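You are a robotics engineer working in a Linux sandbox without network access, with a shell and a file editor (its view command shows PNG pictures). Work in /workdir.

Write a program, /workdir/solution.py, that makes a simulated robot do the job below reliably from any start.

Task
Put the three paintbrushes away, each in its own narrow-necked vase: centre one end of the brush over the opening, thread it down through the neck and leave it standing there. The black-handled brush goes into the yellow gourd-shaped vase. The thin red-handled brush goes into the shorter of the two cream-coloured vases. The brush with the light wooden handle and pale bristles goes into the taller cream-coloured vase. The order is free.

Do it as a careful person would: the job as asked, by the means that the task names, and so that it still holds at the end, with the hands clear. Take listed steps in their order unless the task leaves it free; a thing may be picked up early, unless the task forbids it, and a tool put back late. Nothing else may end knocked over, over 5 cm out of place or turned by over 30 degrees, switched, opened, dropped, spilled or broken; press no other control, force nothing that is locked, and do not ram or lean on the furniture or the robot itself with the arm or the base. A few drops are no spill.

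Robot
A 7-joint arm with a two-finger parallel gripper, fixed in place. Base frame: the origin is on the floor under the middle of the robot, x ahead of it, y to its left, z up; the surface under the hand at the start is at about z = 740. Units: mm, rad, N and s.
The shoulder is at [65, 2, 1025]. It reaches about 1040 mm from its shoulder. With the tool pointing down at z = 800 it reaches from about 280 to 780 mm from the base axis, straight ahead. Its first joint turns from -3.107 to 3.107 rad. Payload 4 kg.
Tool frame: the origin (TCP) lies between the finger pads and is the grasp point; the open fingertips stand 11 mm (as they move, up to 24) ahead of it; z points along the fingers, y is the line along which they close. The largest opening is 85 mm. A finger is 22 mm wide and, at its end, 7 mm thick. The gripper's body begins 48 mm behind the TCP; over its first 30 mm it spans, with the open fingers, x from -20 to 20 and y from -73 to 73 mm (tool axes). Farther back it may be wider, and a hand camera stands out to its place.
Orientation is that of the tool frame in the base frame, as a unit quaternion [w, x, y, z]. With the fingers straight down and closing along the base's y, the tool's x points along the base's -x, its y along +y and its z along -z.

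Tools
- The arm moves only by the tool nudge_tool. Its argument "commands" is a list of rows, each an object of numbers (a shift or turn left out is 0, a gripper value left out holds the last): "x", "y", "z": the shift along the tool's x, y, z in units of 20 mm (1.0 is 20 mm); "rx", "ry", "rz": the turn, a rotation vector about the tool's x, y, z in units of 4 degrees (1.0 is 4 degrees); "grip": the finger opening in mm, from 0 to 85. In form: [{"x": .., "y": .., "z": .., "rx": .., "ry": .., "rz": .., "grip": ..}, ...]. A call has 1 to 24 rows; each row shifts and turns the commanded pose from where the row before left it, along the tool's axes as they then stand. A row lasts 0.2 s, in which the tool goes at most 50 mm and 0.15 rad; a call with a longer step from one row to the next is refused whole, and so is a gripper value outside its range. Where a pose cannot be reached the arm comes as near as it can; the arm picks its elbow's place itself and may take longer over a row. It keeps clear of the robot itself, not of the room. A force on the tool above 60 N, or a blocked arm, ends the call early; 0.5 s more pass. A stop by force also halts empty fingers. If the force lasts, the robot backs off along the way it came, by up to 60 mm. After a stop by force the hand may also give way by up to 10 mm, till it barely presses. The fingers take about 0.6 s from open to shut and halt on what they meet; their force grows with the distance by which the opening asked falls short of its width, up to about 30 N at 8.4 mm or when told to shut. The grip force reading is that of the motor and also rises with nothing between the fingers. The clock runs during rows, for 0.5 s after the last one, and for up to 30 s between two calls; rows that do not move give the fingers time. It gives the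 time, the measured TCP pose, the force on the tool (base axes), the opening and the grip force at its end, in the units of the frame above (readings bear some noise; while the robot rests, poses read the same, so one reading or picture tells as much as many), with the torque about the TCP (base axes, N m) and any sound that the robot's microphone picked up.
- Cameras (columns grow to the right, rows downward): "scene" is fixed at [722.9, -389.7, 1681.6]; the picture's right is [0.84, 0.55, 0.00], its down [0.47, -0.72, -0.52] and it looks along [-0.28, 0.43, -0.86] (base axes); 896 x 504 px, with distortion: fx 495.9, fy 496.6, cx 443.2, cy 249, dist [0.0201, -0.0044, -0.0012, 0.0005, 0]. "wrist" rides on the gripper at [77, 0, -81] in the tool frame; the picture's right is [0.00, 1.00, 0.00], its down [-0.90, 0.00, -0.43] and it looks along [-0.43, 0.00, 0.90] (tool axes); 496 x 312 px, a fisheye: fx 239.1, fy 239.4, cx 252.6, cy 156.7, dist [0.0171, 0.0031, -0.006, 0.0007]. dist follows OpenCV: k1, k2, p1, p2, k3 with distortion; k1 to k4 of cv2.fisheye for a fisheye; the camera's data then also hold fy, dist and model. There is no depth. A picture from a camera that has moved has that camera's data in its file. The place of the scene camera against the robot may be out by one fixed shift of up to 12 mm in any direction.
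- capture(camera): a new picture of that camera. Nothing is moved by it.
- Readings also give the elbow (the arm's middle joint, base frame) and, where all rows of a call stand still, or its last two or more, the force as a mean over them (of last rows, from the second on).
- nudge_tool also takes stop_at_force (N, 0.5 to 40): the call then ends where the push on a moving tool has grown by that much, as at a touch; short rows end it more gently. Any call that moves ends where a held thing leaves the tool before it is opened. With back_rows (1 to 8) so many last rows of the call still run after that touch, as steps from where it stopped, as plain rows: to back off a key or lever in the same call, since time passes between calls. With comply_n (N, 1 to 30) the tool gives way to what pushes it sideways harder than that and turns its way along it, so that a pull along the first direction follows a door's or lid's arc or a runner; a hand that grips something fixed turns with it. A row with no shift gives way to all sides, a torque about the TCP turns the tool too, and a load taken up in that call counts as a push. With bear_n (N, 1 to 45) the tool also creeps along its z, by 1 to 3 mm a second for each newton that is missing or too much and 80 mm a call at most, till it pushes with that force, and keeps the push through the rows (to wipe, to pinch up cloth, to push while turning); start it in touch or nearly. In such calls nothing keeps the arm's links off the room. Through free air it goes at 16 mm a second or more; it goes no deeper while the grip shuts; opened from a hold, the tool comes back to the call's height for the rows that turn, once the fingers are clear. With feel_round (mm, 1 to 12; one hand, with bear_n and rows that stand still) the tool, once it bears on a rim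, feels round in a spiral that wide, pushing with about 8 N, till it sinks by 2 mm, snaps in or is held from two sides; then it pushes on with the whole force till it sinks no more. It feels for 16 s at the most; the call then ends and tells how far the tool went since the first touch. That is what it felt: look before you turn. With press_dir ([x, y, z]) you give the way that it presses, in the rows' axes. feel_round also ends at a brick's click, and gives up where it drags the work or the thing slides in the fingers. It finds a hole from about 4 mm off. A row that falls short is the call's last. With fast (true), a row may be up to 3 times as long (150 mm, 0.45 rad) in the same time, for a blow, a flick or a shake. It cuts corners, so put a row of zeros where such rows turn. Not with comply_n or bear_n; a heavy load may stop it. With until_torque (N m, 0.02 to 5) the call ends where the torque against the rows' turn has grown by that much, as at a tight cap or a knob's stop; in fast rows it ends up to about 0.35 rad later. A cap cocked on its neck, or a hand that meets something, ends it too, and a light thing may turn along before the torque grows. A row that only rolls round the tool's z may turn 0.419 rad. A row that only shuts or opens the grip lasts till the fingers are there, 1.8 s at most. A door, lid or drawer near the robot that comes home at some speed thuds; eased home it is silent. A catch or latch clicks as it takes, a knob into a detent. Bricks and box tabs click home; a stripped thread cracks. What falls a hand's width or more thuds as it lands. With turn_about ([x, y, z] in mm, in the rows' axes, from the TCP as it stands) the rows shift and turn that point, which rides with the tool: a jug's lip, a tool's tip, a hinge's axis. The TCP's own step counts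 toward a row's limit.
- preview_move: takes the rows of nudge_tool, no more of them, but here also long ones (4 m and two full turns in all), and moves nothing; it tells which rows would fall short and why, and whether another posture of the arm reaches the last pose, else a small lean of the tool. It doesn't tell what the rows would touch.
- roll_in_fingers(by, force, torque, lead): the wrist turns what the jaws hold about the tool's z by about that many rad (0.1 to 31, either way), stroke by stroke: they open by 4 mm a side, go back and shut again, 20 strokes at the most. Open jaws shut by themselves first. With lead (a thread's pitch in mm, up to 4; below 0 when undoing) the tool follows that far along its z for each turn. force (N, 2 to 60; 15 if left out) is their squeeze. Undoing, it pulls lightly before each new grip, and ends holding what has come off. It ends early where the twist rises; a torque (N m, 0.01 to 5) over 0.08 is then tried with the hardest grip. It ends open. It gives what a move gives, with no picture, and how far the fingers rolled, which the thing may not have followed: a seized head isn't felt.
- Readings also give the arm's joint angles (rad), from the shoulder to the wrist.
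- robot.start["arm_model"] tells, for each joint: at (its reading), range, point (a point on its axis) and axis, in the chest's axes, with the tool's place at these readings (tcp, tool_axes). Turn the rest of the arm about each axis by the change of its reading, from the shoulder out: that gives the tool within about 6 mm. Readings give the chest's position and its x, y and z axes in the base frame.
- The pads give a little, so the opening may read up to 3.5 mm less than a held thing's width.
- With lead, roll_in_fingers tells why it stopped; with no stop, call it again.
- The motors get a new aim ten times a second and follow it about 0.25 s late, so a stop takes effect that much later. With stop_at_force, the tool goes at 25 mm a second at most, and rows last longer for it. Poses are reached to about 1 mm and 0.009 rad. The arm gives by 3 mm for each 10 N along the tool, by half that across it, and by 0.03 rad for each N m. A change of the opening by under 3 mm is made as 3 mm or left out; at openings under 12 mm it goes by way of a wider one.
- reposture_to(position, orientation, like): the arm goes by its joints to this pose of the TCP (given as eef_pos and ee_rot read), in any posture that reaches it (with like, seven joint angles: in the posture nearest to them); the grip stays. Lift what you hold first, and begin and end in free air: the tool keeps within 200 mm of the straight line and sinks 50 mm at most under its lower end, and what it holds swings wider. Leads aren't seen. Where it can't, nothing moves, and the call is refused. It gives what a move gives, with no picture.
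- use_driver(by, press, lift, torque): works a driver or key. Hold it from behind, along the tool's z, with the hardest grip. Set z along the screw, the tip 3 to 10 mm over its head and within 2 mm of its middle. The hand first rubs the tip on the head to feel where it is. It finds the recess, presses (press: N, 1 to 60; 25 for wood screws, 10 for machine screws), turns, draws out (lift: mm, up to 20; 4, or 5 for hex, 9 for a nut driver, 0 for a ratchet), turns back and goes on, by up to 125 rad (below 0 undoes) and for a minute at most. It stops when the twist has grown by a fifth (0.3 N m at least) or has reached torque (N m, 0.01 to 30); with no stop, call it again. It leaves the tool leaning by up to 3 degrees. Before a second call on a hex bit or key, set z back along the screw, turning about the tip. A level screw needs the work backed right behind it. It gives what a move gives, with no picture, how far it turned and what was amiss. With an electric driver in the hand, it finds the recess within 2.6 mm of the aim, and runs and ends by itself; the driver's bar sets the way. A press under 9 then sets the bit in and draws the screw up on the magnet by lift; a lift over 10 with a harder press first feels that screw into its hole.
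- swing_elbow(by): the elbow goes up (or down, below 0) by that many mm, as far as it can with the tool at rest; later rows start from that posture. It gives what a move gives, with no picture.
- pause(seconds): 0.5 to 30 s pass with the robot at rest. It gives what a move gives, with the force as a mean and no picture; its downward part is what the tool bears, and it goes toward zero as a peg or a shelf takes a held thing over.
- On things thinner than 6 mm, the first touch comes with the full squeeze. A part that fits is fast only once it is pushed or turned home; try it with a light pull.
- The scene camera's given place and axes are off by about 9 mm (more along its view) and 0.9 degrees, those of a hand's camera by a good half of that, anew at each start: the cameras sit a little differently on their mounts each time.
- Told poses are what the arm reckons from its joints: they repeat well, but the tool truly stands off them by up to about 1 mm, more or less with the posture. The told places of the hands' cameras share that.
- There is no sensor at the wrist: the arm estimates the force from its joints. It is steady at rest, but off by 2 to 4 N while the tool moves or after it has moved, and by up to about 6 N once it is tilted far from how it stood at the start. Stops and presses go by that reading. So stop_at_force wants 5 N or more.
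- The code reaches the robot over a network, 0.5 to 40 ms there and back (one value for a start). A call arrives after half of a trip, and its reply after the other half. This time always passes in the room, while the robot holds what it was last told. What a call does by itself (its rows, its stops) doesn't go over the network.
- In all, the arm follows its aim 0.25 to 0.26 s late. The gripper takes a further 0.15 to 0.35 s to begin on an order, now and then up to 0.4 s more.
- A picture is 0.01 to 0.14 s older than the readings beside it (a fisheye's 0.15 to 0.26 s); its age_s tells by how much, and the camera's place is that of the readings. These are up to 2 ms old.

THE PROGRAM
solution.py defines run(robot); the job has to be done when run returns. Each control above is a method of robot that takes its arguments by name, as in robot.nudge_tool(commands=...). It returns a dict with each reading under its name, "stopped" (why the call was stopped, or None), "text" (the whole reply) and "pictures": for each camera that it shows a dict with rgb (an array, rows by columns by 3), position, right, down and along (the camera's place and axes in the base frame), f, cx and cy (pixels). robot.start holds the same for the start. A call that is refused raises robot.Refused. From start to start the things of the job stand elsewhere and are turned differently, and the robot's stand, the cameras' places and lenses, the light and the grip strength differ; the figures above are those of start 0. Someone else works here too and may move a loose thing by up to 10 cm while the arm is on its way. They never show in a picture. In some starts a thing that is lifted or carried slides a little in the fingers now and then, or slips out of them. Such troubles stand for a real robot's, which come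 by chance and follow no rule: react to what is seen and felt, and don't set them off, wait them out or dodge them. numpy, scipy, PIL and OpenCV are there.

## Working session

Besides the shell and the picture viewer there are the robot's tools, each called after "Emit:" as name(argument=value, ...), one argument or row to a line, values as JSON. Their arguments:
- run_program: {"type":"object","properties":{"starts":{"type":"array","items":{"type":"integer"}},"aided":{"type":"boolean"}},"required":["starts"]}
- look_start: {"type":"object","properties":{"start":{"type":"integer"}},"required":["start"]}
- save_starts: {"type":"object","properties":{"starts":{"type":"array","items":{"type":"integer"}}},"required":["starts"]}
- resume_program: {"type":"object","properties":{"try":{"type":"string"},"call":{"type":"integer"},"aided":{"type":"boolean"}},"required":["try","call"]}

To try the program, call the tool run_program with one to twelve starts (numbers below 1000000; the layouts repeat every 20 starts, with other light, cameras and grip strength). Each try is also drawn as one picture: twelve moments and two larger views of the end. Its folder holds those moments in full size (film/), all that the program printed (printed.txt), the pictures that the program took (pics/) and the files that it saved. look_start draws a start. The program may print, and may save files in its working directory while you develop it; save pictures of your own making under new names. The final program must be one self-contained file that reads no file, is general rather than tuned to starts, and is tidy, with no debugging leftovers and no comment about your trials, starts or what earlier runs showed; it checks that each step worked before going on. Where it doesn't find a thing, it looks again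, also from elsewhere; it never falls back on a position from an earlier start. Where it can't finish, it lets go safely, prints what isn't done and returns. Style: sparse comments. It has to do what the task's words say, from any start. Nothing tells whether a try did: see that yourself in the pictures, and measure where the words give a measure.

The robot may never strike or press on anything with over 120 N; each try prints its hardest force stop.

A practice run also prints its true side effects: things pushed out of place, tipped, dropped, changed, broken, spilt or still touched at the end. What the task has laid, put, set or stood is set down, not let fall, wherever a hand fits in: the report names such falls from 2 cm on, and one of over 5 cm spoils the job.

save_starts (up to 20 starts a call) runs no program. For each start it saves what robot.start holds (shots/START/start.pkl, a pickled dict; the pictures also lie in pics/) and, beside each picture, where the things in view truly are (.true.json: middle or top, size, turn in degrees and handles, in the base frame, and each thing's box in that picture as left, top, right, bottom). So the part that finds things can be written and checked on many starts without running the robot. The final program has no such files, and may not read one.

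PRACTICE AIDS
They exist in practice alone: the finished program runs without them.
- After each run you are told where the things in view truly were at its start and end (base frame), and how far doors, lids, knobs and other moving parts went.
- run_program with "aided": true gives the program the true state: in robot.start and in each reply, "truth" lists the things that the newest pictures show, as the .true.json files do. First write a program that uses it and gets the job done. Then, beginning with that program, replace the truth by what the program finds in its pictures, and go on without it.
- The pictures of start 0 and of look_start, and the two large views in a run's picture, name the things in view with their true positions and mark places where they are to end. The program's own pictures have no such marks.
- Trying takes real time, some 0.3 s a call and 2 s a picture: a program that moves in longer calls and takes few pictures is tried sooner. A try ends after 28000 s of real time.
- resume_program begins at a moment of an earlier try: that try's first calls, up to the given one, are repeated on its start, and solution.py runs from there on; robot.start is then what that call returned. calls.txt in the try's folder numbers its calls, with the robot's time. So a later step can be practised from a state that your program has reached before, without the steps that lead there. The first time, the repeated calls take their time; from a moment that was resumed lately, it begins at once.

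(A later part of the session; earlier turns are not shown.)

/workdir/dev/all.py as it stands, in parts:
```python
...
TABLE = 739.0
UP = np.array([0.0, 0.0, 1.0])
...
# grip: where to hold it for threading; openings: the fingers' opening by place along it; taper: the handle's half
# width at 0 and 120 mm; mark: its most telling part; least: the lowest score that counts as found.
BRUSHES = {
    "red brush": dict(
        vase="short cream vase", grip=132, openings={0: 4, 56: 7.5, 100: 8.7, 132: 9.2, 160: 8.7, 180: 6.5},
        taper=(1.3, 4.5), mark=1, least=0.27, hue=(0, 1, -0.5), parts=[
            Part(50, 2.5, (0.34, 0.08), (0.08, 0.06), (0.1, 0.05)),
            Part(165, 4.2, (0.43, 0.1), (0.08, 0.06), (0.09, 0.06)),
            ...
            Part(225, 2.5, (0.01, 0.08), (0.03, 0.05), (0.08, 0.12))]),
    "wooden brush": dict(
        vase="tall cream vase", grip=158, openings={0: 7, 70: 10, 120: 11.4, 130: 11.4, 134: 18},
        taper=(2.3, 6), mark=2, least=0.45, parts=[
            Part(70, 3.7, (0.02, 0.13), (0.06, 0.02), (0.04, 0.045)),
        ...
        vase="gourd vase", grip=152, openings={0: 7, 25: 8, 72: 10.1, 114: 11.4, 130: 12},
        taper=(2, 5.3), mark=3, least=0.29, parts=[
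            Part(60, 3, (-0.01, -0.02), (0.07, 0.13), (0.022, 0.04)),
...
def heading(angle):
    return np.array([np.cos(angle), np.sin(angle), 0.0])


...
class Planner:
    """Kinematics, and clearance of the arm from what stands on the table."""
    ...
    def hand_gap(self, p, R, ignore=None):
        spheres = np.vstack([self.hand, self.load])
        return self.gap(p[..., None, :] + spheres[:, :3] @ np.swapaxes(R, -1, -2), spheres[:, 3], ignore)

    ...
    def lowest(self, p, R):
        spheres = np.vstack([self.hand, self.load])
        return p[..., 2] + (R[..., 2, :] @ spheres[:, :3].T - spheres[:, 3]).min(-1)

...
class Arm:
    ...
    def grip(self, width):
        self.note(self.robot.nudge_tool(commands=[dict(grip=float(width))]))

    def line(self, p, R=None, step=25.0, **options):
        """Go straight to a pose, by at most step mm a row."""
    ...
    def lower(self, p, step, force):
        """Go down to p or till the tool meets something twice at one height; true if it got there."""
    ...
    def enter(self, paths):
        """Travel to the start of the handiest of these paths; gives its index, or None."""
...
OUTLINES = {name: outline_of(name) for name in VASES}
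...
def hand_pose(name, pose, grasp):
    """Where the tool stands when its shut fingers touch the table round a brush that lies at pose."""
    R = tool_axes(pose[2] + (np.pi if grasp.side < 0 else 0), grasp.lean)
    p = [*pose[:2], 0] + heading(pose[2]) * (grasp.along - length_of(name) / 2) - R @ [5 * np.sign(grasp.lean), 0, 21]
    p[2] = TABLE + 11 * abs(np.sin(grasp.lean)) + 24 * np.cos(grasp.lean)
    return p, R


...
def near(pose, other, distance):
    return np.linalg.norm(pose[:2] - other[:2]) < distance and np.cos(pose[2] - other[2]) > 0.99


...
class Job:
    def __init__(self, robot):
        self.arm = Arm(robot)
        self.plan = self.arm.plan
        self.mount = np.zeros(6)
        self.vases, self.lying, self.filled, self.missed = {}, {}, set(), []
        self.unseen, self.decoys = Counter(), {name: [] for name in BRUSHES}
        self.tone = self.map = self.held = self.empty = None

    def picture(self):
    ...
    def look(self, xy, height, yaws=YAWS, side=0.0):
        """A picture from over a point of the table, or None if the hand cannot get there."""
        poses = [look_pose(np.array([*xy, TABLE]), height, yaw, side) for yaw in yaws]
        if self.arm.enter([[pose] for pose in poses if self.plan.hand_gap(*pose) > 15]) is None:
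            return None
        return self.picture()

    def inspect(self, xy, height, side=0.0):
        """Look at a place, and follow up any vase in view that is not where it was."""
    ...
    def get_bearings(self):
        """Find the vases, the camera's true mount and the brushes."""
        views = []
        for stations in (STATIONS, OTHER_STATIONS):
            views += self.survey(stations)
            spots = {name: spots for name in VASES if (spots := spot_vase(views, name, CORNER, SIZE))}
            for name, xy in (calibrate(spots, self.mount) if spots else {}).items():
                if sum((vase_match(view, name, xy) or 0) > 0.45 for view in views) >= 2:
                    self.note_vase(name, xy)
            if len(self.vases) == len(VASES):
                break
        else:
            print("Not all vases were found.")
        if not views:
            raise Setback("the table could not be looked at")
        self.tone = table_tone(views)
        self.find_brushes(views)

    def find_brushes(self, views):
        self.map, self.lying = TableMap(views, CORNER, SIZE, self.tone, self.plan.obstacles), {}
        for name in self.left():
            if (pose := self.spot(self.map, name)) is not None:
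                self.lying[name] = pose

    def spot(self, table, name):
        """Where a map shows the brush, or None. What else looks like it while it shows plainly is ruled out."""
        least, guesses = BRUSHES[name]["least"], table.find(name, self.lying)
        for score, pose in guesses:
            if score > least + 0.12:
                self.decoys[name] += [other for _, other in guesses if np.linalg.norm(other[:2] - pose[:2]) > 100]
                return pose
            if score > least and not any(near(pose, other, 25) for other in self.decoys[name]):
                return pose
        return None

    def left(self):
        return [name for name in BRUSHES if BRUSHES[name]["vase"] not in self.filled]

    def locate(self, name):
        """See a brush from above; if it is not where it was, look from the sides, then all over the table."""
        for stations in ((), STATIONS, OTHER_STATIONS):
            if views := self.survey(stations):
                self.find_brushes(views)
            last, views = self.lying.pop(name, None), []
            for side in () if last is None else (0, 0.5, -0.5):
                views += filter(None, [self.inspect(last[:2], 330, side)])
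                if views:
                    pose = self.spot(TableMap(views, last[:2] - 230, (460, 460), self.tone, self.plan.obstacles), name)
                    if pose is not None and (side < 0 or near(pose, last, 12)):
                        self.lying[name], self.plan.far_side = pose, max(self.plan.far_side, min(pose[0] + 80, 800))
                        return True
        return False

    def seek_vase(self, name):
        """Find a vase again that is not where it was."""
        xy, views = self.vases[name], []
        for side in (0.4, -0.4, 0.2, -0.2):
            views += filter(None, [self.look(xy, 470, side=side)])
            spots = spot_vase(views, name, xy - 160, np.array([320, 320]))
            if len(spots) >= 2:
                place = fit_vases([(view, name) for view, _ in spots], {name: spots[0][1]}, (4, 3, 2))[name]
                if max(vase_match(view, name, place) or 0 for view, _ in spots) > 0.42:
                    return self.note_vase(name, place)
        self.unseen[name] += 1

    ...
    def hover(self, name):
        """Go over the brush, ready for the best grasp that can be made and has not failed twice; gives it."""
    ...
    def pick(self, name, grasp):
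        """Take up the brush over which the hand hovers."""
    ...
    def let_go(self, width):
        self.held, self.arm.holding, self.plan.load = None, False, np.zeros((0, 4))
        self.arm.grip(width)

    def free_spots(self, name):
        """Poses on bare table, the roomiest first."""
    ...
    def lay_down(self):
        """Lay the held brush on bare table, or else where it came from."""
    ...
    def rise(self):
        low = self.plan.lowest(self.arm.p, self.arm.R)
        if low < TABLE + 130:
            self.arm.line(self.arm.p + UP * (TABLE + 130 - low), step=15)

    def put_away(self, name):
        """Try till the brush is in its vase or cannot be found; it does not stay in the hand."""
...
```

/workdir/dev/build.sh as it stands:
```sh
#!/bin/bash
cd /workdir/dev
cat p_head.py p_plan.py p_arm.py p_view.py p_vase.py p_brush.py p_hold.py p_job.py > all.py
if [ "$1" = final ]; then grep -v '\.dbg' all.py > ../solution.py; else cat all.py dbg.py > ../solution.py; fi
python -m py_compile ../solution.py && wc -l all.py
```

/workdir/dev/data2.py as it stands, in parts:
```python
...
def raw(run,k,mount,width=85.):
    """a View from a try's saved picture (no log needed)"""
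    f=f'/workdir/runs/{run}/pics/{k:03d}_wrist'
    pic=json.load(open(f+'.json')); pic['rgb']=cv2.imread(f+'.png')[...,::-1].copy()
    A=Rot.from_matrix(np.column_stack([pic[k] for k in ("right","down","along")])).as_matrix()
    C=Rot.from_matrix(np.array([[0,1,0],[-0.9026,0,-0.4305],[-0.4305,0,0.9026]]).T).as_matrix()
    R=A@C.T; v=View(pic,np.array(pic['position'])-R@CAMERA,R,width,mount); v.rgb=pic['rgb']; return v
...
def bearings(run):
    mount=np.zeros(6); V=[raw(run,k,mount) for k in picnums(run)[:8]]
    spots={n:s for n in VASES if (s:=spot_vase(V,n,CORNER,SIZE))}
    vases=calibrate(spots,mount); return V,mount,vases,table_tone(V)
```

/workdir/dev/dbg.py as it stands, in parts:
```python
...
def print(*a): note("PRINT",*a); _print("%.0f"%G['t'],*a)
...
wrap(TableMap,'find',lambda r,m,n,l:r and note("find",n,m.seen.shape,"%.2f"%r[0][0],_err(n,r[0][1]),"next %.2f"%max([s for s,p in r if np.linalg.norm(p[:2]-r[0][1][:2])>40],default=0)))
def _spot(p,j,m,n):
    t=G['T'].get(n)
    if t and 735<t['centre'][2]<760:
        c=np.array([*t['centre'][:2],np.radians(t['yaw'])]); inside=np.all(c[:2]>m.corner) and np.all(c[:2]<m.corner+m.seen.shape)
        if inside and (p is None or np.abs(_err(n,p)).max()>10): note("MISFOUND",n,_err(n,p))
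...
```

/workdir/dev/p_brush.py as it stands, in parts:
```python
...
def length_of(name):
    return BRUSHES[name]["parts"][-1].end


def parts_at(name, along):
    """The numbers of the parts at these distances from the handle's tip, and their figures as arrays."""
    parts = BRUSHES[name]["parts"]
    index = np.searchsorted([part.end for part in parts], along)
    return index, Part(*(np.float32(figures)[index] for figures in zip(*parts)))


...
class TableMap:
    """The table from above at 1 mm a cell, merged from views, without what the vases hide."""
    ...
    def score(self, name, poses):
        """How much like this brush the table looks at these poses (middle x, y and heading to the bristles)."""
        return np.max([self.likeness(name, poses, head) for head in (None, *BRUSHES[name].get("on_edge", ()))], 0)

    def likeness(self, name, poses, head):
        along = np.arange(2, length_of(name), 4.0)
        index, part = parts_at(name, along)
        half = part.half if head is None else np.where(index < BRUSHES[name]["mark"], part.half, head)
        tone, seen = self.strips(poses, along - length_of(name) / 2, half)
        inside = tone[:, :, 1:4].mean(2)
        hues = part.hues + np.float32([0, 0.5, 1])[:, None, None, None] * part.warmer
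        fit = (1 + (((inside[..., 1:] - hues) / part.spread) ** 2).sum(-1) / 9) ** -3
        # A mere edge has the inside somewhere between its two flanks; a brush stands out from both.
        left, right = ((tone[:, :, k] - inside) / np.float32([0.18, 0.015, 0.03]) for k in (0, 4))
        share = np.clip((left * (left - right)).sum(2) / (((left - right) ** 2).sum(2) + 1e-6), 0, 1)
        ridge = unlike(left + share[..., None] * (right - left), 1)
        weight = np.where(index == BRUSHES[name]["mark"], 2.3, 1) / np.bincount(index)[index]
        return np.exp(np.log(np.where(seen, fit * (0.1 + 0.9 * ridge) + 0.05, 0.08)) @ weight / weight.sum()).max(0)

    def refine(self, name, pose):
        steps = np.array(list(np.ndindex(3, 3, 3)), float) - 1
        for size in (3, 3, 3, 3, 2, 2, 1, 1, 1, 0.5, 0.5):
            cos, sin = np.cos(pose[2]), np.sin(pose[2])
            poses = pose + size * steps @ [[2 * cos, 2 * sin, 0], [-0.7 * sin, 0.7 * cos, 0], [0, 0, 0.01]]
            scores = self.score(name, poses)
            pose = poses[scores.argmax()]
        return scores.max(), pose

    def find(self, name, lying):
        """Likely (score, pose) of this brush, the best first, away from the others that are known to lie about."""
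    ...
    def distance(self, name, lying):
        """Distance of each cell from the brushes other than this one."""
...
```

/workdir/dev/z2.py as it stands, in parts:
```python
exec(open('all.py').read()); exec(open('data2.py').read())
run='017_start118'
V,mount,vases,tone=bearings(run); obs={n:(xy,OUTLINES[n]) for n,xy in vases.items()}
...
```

```bash
cd /workdir/dev; python - <<'E'
def rep(f,a,b):
    s=open(f).read(); assert s.count(a)==1,(f,a,s.count(a)); open(f,'w').write(s.replace(a,b))
rep('p_brush.py','''        return np.max([self.likeness(name, poses, head) for head in (None, *BRUSHES[name].get("on_edge", ()))], 0)

    def likeness(self, name, poses, head):
        along = np.arange(2, length_of(name), 4.0)
        index, part = parts_at(name, along)
        half = part.half if head is None else np.where(index < BRUSHES[name]["mark"], part.half, head)
''','''        flat = self.likeness(name, poses, False)
        return np.maximum(flat, self.likeness(name, poses, True)) if "edge" in BRUSHES[name] else flat

    def likeness(self, name, poses, on_edge):
        brush, along = BRUSHES[name], np.arange(2, length_of(name), 4.0)
        index, part = parts_at(name, along)
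        half = np.where(index < brush["mark"], part.half, brush["edge"]) if on_edge else part.half
''')
rep('p_brush.py','''np.where(index == BRUSHES[name]["mark"], 2.3, 1)''','''np.where(index == brush["mark"], 2.3, 1)''')
rep('p_head.py','''# width at 0 and 120 mm; mark: its most telling part; least: the lowest score that counts as found.
''','''# width at 0 and 120 mm; edge: a flat head's half width when it stands on edge; mark: its most telling part;
# least: the lowest score that counts as found.
''')
rep('p_head.py','taper=(2.3, 6), mark=2','taper=(2.3, 6), edge=3, mark=2')
rep('p_head.py','taper=(2, 5.3), mark=3','taper=(2, 5.3), edge=2.5, mark=3')
rep('p_job.py','''        self.unseen, self.decoys = Counter(), {name: [] for name in BRUSHES}
        self.tone = self.map = self.held = self.empty = None
''','''        self.unseen, self.known = Counter(), set()
        self.tone = self.map = self.clutter = self.held = self.empty = None
''')
rep('p_job.py','''        self.find_brushes(views)

    def find_brushes''','''        self.find_brushes(views)
        self.clutter = self.map

    def find_brushes''')
s=open('p_job.py').read()
a=s[s.index("        for name in self.left():\n            if (pose := self.spot"):s.index("    def left(self):")]
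rep('p_job.py',a,'''        for name in self.left():
            if (pose := self.spot(self.map, name)[0]) is not None:
                self.lying[name] = pose

    def spot(self, table, name):
        """Where a map shows the brush, or None, and whether it shows plainly."""
        least = BRUSHES[name]["least"]
        for score, pose in table.find(name, self.lying):
            # Once the brush is known, a thing that lay elsewhere from the start is only a look-alike.
            if score > least and not (name in self.known and self.clutter.refine(name, pose)[0] > 0.6 * score):
                return pose, score > least + 0.12
        return None, False

''')
s=open('p_job.py').read()
a=s[s.index("            last, views = self.lying.pop(name, None), []"):s.index("    def seek_vase")]
rep('p_job.py',a,'''            if name in self.lying and (pose := self.look_closely(name, self.lying.pop(name))) is not None:
                self.lying[name], self.plan.far_side = pose, max(self.plan.far_side, min(pose[0] + 80, 800))
                return True
        return False

    def look_closely(self, name, last):
        """The brush's pose near its last one, from above and, if that leaves doubt, from two sides too; or None."""
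        views = []
        for side in (0, 0.5, -0.5):
            views += filter(None, [self.inspect(last[:2], 330, side)])
            if not views:
                continue
            pose, plain = self.spot(TableMap(views, last[:2] - 230, (460, 460), self.tone, self.plan.obstacles), name)
            if plain and name not in self.known:
                self.known.add(name)
                self.clutter.seen[self.clutter.distance(None, {name: pose}) < 15] = 0
            if pose is not None and (plain or side < 0 or near(pose, last, 12)):
                return pose
        return None

''')
rep('p_job.py','''"""See a brush from above; if it is not where it was, look from the sides, then all over the table."""''','''"""Find a brush where it was last, or else by looking all over the table."""''')
rep('dbg.py','''def _spot(p,j,m,n):
''','''def _spot(p,j,m,n):
    p=p[0]
''')
E
./build.sh; sed -n '/def spot(self/,/def seek_vase/p' all.py
```

```text
1175 all.py
    def spot(self, table, name):
        """Where a map shows the brush, or None, and whether it shows plainly."""
        least = BRUSHES[name]["least"]
        for score, pose in table.find(name, self.lying):
            # Once the brush is known, a thing that lay elsewhere from the start is only a look-alike.
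            if score > least and not (name in self.known and self.clutter.refine(name, pose)[0] > 0.6 * score):
                return pose, score > least + 0.12
        return None, False

    def left(self):
        return [name for name in BRUSHES if BRUSHES[name]["vase"] not in self.filled]

    def locate(self, name):
        """Find a brush where it was last, or else by looking all over the table."""
        for stations in ((), STATIONS, OTHER_STATIONS):
            if views := self.survey(stations):
                self.find_brushes(views)
            if name in self.lying and (pose := self.look_closely(name, self.lying.pop(name))) is not None:
                self.lying[name], self.plan.far_side = pose, max(self.plan.far_side, min(pose[0] + 80, 800))
                return True
        return False

    def look_closely(self, name, last):
        """The brush's pose near its last one, from above and, if that leaves doubt, from two sides too; or None."""
        views = []
        for side in (0, 0.5, -0.5):
            views += filter(None, [self.inspect(last[:2], 330, side)])
            if not views:
                continue
            pose, plain = self.spot(TableMap(views, last[:2] - 230, (460, 460), self.tone, self.plan.obstacles), name)
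            if plain and name not in self.known:
                self.known.add(name)
                self.clutter.seen[self.clutter.distance(None, {name: pose}) < 15] = 0
            if pose is not None and (plain or side < 0 or near(pose, last, 12)):
                return pose
        return None

    def seek_vase(self, name):
```

```bash
cd /workdir/dev; python - <<'E'
def rep(f,a,b):
    s=open(f).read(); assert s.count(a)==1,(f,a,s.count(a)); open(f,'w').write(s.replace(a,b))
rep('p_job.py','''                self.clutter.seen[self.clutter.distance(None, {name: pose}) < 15] = 0
''','''                for place in (last, pose):
                    self.clutter.seen[self.clutter.distance(None, {name: place}) < 15] = 0
''')
rep('p_brush.py','''        steps = np.array(list(np.ndindex(3, 3, 3)), float) - 1
''','''        steps = np.array([0.0, 1, -1])[list(np.ndindex(3, 3, 3))]
''')
E
./build.sh; cat > z6.py <<'E'
exec(open('all.py').read()); exec(open('data2.py').read())
run='017_start118'
V,mount,vases,tone=bearings(run); n='wooden brush'
j=Job.__new__(Job); j.plan=Planner.__new__(Planner); j.plan.obstacles={n:(xy,OUTLINES[n]) for n,xy in vases.items()}
j.filled=set(); j.known=set(); j.tone=tone; j.find_brushes(V); j.clutter=j.map
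last=j.lying.pop(n); j.lying={}
for ks in ([153],[173,176,179],[212,215,218],[247],[266],[289,292,295],[313,317,320],[338,341,344]):
    W=[raw(run,k,mount) for k in ks]; it=iter(W); used=[]
    j.inspect=lambda *a:(used.append(1),next(it,None))[1]
    p=j.look_closely(n,last if ks==[153] else np.array([*W[0].given[:2],0])); print(ks,len(used),p*[1,1,57.3],j.known)
# the spoon alone
m=TableMap([raw(run,289,mount)],np.array([540,380.]),(200,340),tone,j.plan.obstacles); print([round(float(s),2) for s,_ in m.find(n,{})],j.spot(m,n))
E
python z6.py
```

```text
1176 all.py
[153] 1 [356.28 462.9  238.16] {'wooden brush'}
[173, 176, 179] 1 [358.62 530.5  238.59] {'wooden brush'}
[212, 215, 218] 1 [429.46 526.59 238.87] {'wooden brush'}
[247] 1 [428.34 523.64 239.44] {'wooden brush'}
[266] 1 [428.19 525.45 238.3 ] {'wooden brush'}
[289, 292, 295] 1 [481.11 526.75 238.87] {'wooden brush'}
[313, 317, 320] 1 [477.9  527.78 238.74] {'wooden brush'}
[338, 341, 344] 1 [482.   527.81 236.44] {'wooden brush'}
[0.54, 0.53, 0.53, 0.33, 0.32, 0.28, 0.25, 0.25] (None, False)
```

Emit:
resume_program(
  try="017_start118",
  call=207,
  aided=true,
)

```text
start 118: the program ran to its end; ended at 741 s after 327 calls; force stops 0; side effects: none; picture: runs/018_start118/film.png
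truly, at the start (base frame, mm): black engobe brush middle [344.0, 112.0, 746.0], turned 137.0 degrees; gourd vase middle [619.0, 3.0, 815.0], turned 132.0 degrees; slatted pine stand middle [1977.0, -865.0, 617.0], turned -90.0 degrees; art brush middle [444.0, -74.0, 744.0], turned -17.0 degrees; bone-dry bud vase middle [406.0, -218.0, 797.0], turned -78.0 degrees; slip brush middle [359.0, 463.0, 746.0], turned -122.0 degrees; oatmeal glazed vase middle [523.0, 141.0, 815.0], turned 115.0 degrees
truly, at the end (base frame, mm): black engobe brush middle [618.0, -1.0, 840.0], turned -101.0 degrees; gourd vase middle [619.0, 3.0, 815.0], turned 132.0 degrees; art brush middle [399.0, -227.0, 855.0], turned -131.0 degrees; bone-dry bud vase middle [406.0, -218.0, 797.0], turned -78.0 degrees; slip brush middle [516.0, 148.0, 846.0], turned 134.0 degrees; oatmeal glazed vase middle [523.0, 141.0, 815.0], turned 115.0 degrees
741 Not done: the red brush is not in the short cream vase.
741 Not done: the black brush is not in the gourd vase.
```

```bash
cd /workdir; grep -v "vase \(gourd\|short\|tall\)" runs/018_start118/notes.txt | cut -c1-170 | head -50
```

```text
 381.2 find red brush (641, 1081) 0.20 [103.6 -40.4 -22.2] next 0.16
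 381.2 find wooden brush (641, 1081) 0.80 [ 2.6 -2.9 -0.1] next 0.35
 381.2 find black brush (641, 1081) 0.26 [-340.1 -117.1   18.4] next 0.20
 381.2 mount [ 3.8 -1.4  8.2  0.4  0.2  0. ]
 381.2 ===== wooden brush
 392.6 find wooden brush (461, 461) 0.78 [ 1.7 -2.2 -0.4] next 0.20
 399.6 hover wooden brush (158, 1, 22) [ 1.7  0.7  1.2  1.6 -0.9  1.  -2.4]
 406.3 lower True [-1.3  0.4 -0.5]
 411.0 stop stopped in row 13: the force on the tool changed by as much as was asked; the commanded pose now lies on the r [383.7, 479.5, 764.9] [-0.6, -0.2, -0.3]
 412.8 shut 18.0
 417.6 picked wooden brush 18.0
 417.6 route 20 2 from [482.1 532.1 934.7] to [ 472.6  191.7 1024. ] min [466.8 162.9] max [ 516.3  532.1 1085.4] len 497
 432.9 tip 56.5 clear 1.0 angle 23.6 was 21.7 skew -0.003 true 24.7 
 436.3 lower True [ 0.3 -0.  -0.3]
 437.3 mouth tall cream vase 1.49
 440.6 lower True [-0.2 -0.2 -0.3]
 443.9 lower True [-0.  -0.2  0.3]
 454.1 change tall cream vase 0.17 (array([ 0.2, -0.1]), np.float64(0.6120353481600708))
 454.1 end wooden brush [-7.  7. 31.] 96
 454.1 ===== red brush
 498.2 find red brush (641, 1081) 0.19 [ 90.8 -37.3 -20.7] next 0.16
 498.2 find black brush (641, 1081) 0.28 [-341.  -117.4   18.4] next 0.20
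 521.9 refused reposture_to it found no way there; nothing moved
 523.5 refused reposture_to it found no way there; nothing moved
 523.5 refused reposture_to it found no way there; nothing moved
 524.5 refused reposture_to it found no way there; nothing moved
 524.5 refused reposture_to it found no way there; nothing moved
 524.5 refused reposture_to it found no way there; nothing moved
 524.5 refused reposture_to it found no way there; nothing moved
 525.3 refused reposture_to it found no way there; nothing moved
 529.0 find red brush (641, 1081) 0.15 [-267.6  354.6  -46.3] next 0.14
 529.0 find black brush (641, 1081) 0.19 [244.3  50.7  92.9] next 0.17
 529.0 end red brush [-7. -9. 58.] 105
 529.0 ===== black brush
 568.2 find red brush (641, 1081) 0.19 [ 95.9 -37.4 -21.6] next 0.16
 568.2 find black brush (641, 1081) 0.28 [-341.  -117.1   18.7] next 0.20
 591.1 refused reposture_to it found no way there; nothing moved
 592.8 refused reposture_to it found no way there; nothing moved
 592.8 refused reposture_to it found no way there; nothing moved
 593.8 refused reposture_to it found no way there; nothing moved
 593.8 refused reposture_to it found no way there; nothing moved
 593.8 refused reposture_to it found no way there; nothing moved
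 593.8 refused reposture_to it found no way there; nothing moved
 594.6 refused reposture_to it found no way there; nothing moved
 598.2 find red brush (641, 1081) 0.14 [-256.7  347.3  -48.4] next 0.13
 598.2 find black brush (641, 1081) 0.24 [ 150.2 -316.8 -167.3] next 0.17
 598.2 end black brush [-1. -4. 25.] 95
 598.2 ===== red brush
 600.2 refused reposture_to it found no way there; nothing moved
 601.5 refused reposture_to it found no way there; nothing moved
```

```bash
cd /workdir/runs; sed -n 208,243p 017_start118/calls.txt | awk '{printf "%s:%s:%s ", $1,$2, substr($4,1,3)}'; echo; sed -n 42,62p 013_start69/notes.txt | cut -c1-150; for f in 0*/notes.txt; do awk -v f=${f%/*} '$2=="picked"{t=$1; w=$NF; n=$3} $2=="PRINT"&&/slipped/{printf "%s %s w=%s dt=%.0f; ", f,n,w,$1-t}' $f; done
```

```text
208:344.2:cap 209:349.8:rep 210:351.5:nud 211:352.8:nud 212:356.7:nud 213:358.4:nud 214:361.6:nud 215:362.3:nud 216:363.6:nud 217:364.7:nud 218:367.0:nud 219:368.3:nud 220:372.0:rep 221:373.0:pau 222:373.0:cap 223:375.2:rep 224:376.2:pau 225:376.2:cap 226:381.1:rep 227:382.4:nud 228:383.9:nud 229:388.0:nud 230:389.7:nud 231:392.9:nud 232:393.6:nud 233:394.7:nud 234:395.8:nud 235:396.5:nud 236:397.6:nud 237:398.7:nud 238:399.8:nud 239:400.5:nud 240:401.8:nud 241:405.6:rep 242:406.6:pau 243:406.6:cap 
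 205.3 find wooden brush (461, 461) 0.82 [-0.7 -0.4  0.3] next 0.20
 211.8 hover wooden brush (158, 1, 22) [ 0.8  0.7 -0.   1.2  0.3  1.4  1. ]
 218.7 moved wooden brush [487.0, 265.0, 746.0] [454.0, 334.0, 746.0] 108.0 2
 218.7 lower True [-1.  -0.2 -0.3]
 223.3 stop stopped in row 13: the force on the tool changed by as much as was asked; the commanded pose now lies on the r [467.5, 322.5, 764.9] [0.7,
 225.3 moved wooden brush [454.0, 334.0, 746.0] [462.0, 338.0, 745.0] 109.0 21
 225.3 shut 10.1
 226.4 PRINT wooden brush: the fingers did not shut on it
 233.6 find wooden brush (461, 461) 0.77 [-1.   0.5  0.6] next 0.21
 237.5 find wooden brush (461, 461) 0.84 [-1.4 -0.3  0.6] next 0.32
 240.8 find wooden brush (461, 461) 0.85 [-1.3  0.3  0.3] next 0.29
 245.5 hover wooden brush (158, 1, 22) [ 0.9  0.8 -0.2  1.   0.4  1.6  0.8]
 251.8 lower True [ 0.8  0.5 -0.1]
 256.4 stop stopped in row 13: the force on the tool changed by as much as was asked; the commanded pose now lies on the r [440.0, 393.8, 764.8] [0.9,
 258.2 shut 18.0
 261.2 picked wooden brush 18.0
 265.2 vase tall cream vase [538.   47.8] [ 0.  -1.2]
 279.1 tip 55.1 clear 1.0 angle 19.2 was 22.0 skew 0.009 true 20.0 
 282.7 lower True [-0.2 -0.2 -0.2]
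 283.7 mouth tall cream vase 1.15
 287.1 lower True [-0.7 -0.  -0.5]
006_start2 red w=9.2 dt=72; 006_start3 black w=11.2 dt=33; 007_start26 red w=9.2 dt=6; 008_start35 black w=12.1 dt=130; 008_start35 black w=12.1 dt=168; 008_start35 black w=12.1 dt=201; 008_start35 black w=12.1 dt=233; 008_start36 black w=12.0 dt=161; 008_start36 black w=8.0 dt=37; 008_start36 red w=9.1 dt=91; 008_start36 black w=12.0 dt=195; 008_start38 black w=12.1 dt=85; 010_start45 black w=12.0 dt=72; 010_start45 black w=12.0 dt=112; 010_start49 red w=9.2 dt=78; 010_start49 red w=9.2 dt=126; 010_start50 black w=11.0 dt=47; 010_start50 red w=9.1 dt=82; 010_start50 red w=9.1 dt=117; 012_start55 wooden w=11.6 dt=47; 013_start65 black w=12.0 dt=70; 013_start66  w= dt=69; 013_start66 red w=9.2 dt=6; 013_start67 wooden w=11.2 dt=39; 013_start70  w= dt=69; 013_start73 wooden w=18.1 dt=67; 013_start74 red w=9.2 dt=4; 014_start80  w= dt=117; 014_start80 black w=11.2 dt=40; 014_start84 black w=12.0 dt=69; 014_start84 black w=12.0 dt=104; 014_start85  w= dt=107; 014_start85 black w=12.0 dt=70; 014_start85 wooden w=18.1 dt=6; 015_start88 wooden w=11.5 dt=40; 015_start97 red w=9.2 dt=70; 
```

```bash
cd /workdir/dev; cp ../solution.py /tmp/sol_dbg.py; cat > edge_test.py <<'E'


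def _work(j):
    j.get_bearings(); arm=j.arm; n='wooden brush'
    for k in range(6):
        try:
            j.rise(); arm.grip(85)
            if not j.locate(n): return
            pose=j.lying[n]; v=j.look(pose[:2],330); m=TableMap([v],pose[:2]-230,(460,460),j.tone,j.plan.obstacles); s,q=m.refine(n,pose)
            a,b=m.likeness(n,q[None],False)[0],m.likeness(n,q[None],True)[0]; print('flat %.2f edge %.2f'%(a,b))
            if b>a+0.1: break
            j.pick(n,j.hover(n)); paths=[]
            for pose in j.free_spots(n)[:12]:
                p,R=hand_pose(n,pose,j.held.grasp); c=p+R@j.held.pinch
                for sgn in (1,-1):
                    Q=Rot.from_rotvec(sgn*np.radians(72)*heading(pose[2])).as_matrix(); R2=Q@R; p2=c+Q@(p-c)
                    p2=p2+UP*(TABLE+16-j.plan.lowest(p2,R2))
                    path=[(p2+UP*h,R2) for h in (190,90,0)]
                    if min(j.plan.hand_gap(*st) for st in path)>25: paths.append((path,pose))
            i=arm.enter([p for p,_ in paths])
            if i is None: j.lay_down(); continue
            p2,R2=paths[i][0][-1]; arm.lower(p2,10,10); j.lying[n]=paths[i][1]
            j.let_go(30); arm.line(arm.p-40*arm.R[:,2]+10*UP,step=8); arm.line(arm.p+150*UP)
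        except Setback as e:
            print('test',e)
            if j.held and not arm.holding: j.lying[n]=np.array([*arm.p[:2],0]); j.let_go(40)
    j.put_away(n)
Job.work=_work
E
cat all.py dbg.py edge_test.py > ../solution.py; python -m py_compile ../solution.py
```

```text
(no output)
```

Emit:
run_program(
  starts=[118,114,111,105],
  aided=true,
)

```text
start 118: the program ran to its end; ended at 417 s after 215 calls; force stops 0; side effects: none; picture: runs/019_start118/film.png
truly, at the start (base frame, mm): black engobe brush middle [344.0, 112.0, 746.0], turned 137.0 degrees; gourd vase middle [619.0, 3.0, 815.0], turned 132.0 degrees; slatted pine stand middle [1977.0, -865.0, 617.0], turned -90.0 degrees; art brush middle [444.0, -74.0, 744.0], turned -17.0 degrees; bone-dry bud vase middle [406.0, -218.0, 797.0], turned -78.0 degrees; slip brush middle [359.0, 463.0, 746.0], turned -122.0 degrees; oatmeal glazed vase middle [523.0, 141.0, 815.0], turned 115.0 degrees
truly, at the end (base frame, mm): black engobe brush middle [344.0, 112.0, 746.0], turned 137.0 degrees; gourd vase middle [619.0, 3.0, 815.0], turned 132.0 degrees; art brush middle [444.0, -74.0, 744.0], turned -17.0 degrees; bone-dry bud vase middle [406.0, -218.0, 797.0], turned -78.0 degrees; slip brush middle [523.0, 133.0, 846.0], turned -86.0 degrees; oatmeal glazed vase middle [523.0, 141.0, 815.0], turned 115.0 degrees; wire scoring tool middle [573.0, 359.0, 746.0], turned -86.0 degrees; large clay slab middle [728.0, 405.0, 756.0], turned -85.0 degrees; wooden spoon middle [612.0, 500.0, 747.0], turned -89.0 degrees; small clay block middle [811.0, 412.0, 761.0], turned -98.0 degrees; plywood work board middle [762.0, 485.0, 744.0], turned -88.0 degrees
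53 flat 0.81 edge 0.44
70 test the fingers did not shut on it
82 flat 0.83 edge 0.48
140 flat 0.79 edge 0.41
197 flat 0.80 edge 0.37
248 flat 0.77 edge 0.34
299 flat 0.81 edge 0.36
417 Not done: the red brush is not in the short cream vase.
417 Not done: the black brush is not in the gourd vase.

start 114: the program ran to its end; ended at 434 s after 212 calls; force stops 0; side effects: none; picture: runs/019_start114/film.png
truly, at the start (base frame, mm): black engobe brush middle [557.0, 281.0, 746.0], turned 90.0 degrees; gourd vase middle [664.0, 100.0, 815.0], turned 139.0 degrees; slatted pine stand middle [2027.0, -765.0, 617.0], turned -90.0 degrees; art brush middle [417.0, 6.0, 744.0], turned -154.0 degrees; bone-dry bud vase middle [451.0, -121.0, 797.0], turned 156.0 degrees; slip brush middle [482.0, 509.0, 746.0], turned -160.0 degrees; oatmeal glazed vase middle [638.0, 228.0, 815.0], turned -78.0 degrees
truly, at the end (base frame, mm): black engobe brush middle [557.0, 281.0, 746.0], turned 90.0 degrees; gourd vase middle [664.0, 100.0, 815.0], turned 139.0 degrees; slatted pine stand middle [2027.0, -765.0, 617.0], turned -90.0 degrees; art brush middle [417.0, 6.0, 744.0], turned -154.0 degrees; bone-dry bud vase middle [451.0, -121.0, 797.0], turned 156.0 degrees; slip brush middle [636.0, 218.0, 846.0], turned -103.0 degrees; oatmeal glazed vase middle [638.0, 228.0, 815.0], turned -78.0 degrees; wire scoring tool middle [623.0, 459.0, 746.0], turned -86.0 degrees; large clay slab middle [778.0, 505.0, 756.0], turned -85.0 degrees; wooden spoon middle [662.0, 600.0, 747.0], turned -89.0 degrees
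47 flat 0.87 edge 0.49
107 flat 0.78 edge 0.34
163 flat 0.76 edge 0.35
214 flat 0.78 edge 0.33
264 flat 0.77 edge 0.32
315 flat 0.77 edge 0.36
434 Not done: the red brush is not in the short cream vase.
434 Not done: the black brush is not in the gourd vase.

start 111: the program ran to its end; ended at 412 s after 211 calls; force stops 0; side effects: none; picture: runs/019_start111/film.png
truly, at the start (base frame, mm): black engobe brush middle [529.0, 67.0, 746.0], turned 170.0 degrees; gourd vase middle [688.0, 5.0, 815.0], turned 155.0 degrees; slatted pine stand middle [2027.0, -815.0, 617.0], turned -90.0 degrees; art brush middle [350.0, -92.0, 744.0], turned 81.0 degrees; bone-dry bud vase middle [522.0, -70.0, 797.0], turned -153.0 degrees; slip brush middle [520.0, 296.0, 746.0], turned -177.0 degrees; oatmeal glazed vase middle [547.0, 219.0, 815.0], turned 91.0 degrees
truly, at the end (base frame, mm): black engobe brush middle [529.0, 67.0, 746.0], turned 170.0 degrees; gourd vase middle [688.0, 5.0, 815.0], turned 155.0 degrees; slatted pine stand middle [2027.0, -815.0, 617.0], turned -90.0 degrees; art brush middle [350.0, -92.0, 744.0], turned 81.0 degrees; bone-dry bud vase middle [522.0, -70.0, 797.0], turned -153.0 degrees; slip brush middle [547.0, 209.0, 846.0], turned -90.0 degrees; oatmeal glazed vase middle [547.0, 219.0, 815.0], turned 91.0 degrees
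52 flat 0.82 edge 0.39
110 flat 0.82 edge 0.35
167 flat 0.82 edge 0.37
211 flat 0.82 edge 0.39
268 flat 0.84 edge 0.37
326 flat 0.76 edge 0.30
348 test it slipped out of the fingers
412 Not done: the red brush is not in the short cream vase.
412 Not done: the black brush is not in the gourd vase.

start 105: the program ran to its end; ended at 377 s after 205 calls; force stops 0; side effects: none; picture: runs/019_start105/film.png
truly, at the start (base frame, mm): black engobe brush middle [497.0, 166.0, 746.0], turned -124.0 degrees; gourd vase middle [657.0, 80.0, 815.0], turned 144.0 degrees; slatted pine stand middle [2027.0, -765.0, 617.0], turned -90.0 degrees; art brush middle [514.0, -28.0, 744.0], turned 57.0 degrees; bone-dry bud vase middle [700.0, -134.0, 798.0], turned -171.0 degrees; slip brush middle [483.0, 554.0, 746.0], turned 163.0 degrees; oatmeal glazed vase middle [598.0, 323.0, 815.0], turned -99.0 degrees
truly, at the end (base frame, mm): black engobe brush middle [497.0, 166.0, 746.0], turned -124.0 degrees; gourd vase middle [657.0, 80.0, 815.0], turned 144.0 degrees; slatted pine stand middle [2027.0, -765.0, 617.0], turned -90.0 degrees; art brush middle [514.0, -28.0, 744.0], turned 57.0 degrees; bone-dry bud vase middle [700.0, -134.0, 798.0], turned -171.0 degrees; slip brush middle [596.0, 314.0, 846.0], turned -101.0 degrees; oatmeal glazed vase middle [598.0, 323.0, 815.0], turned -99.0 degrees; wire scoring tool middle [623.0, 459.0, 746.0], turned -86.0 degrees; wooden spoon middle [662.0, 600.0, 747.0], turned -89.0 degrees
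truly, parts that move: right table drawer slides from 0 (shut) to 320 (open) mm: 0 at the start, 0 to 0 on the way, 0 at the end
54 flat 0.86 edge 0.39
108 flat 0.84 edge 0.36
166 flat 0.87 edge 0.39
188 test the fingers did not shut on it
199 flat 0.87 edge 0.37
220 test it slipped out of the fingers
231 flat 0.87 edge 0.40
281 flat 0.72 edge 0.29
304 test it slipped out of the fingers
377 Not done: the red brush is not in the short cream vase.
377 Not done: the black brush is not in the gourd vase.
```

```bash
cd /workdir/dev; ./build.sh final; grep -c "dbg\|_work" ../solution.py; awk '{ if (length($0)>120) print FNR": "$0 }' ../solution.py; md5sum ../solution.py
```

```text
1176 all.py
0
9e560fb56b290a22ea7a2ea9086137b6  ../solution.py
```

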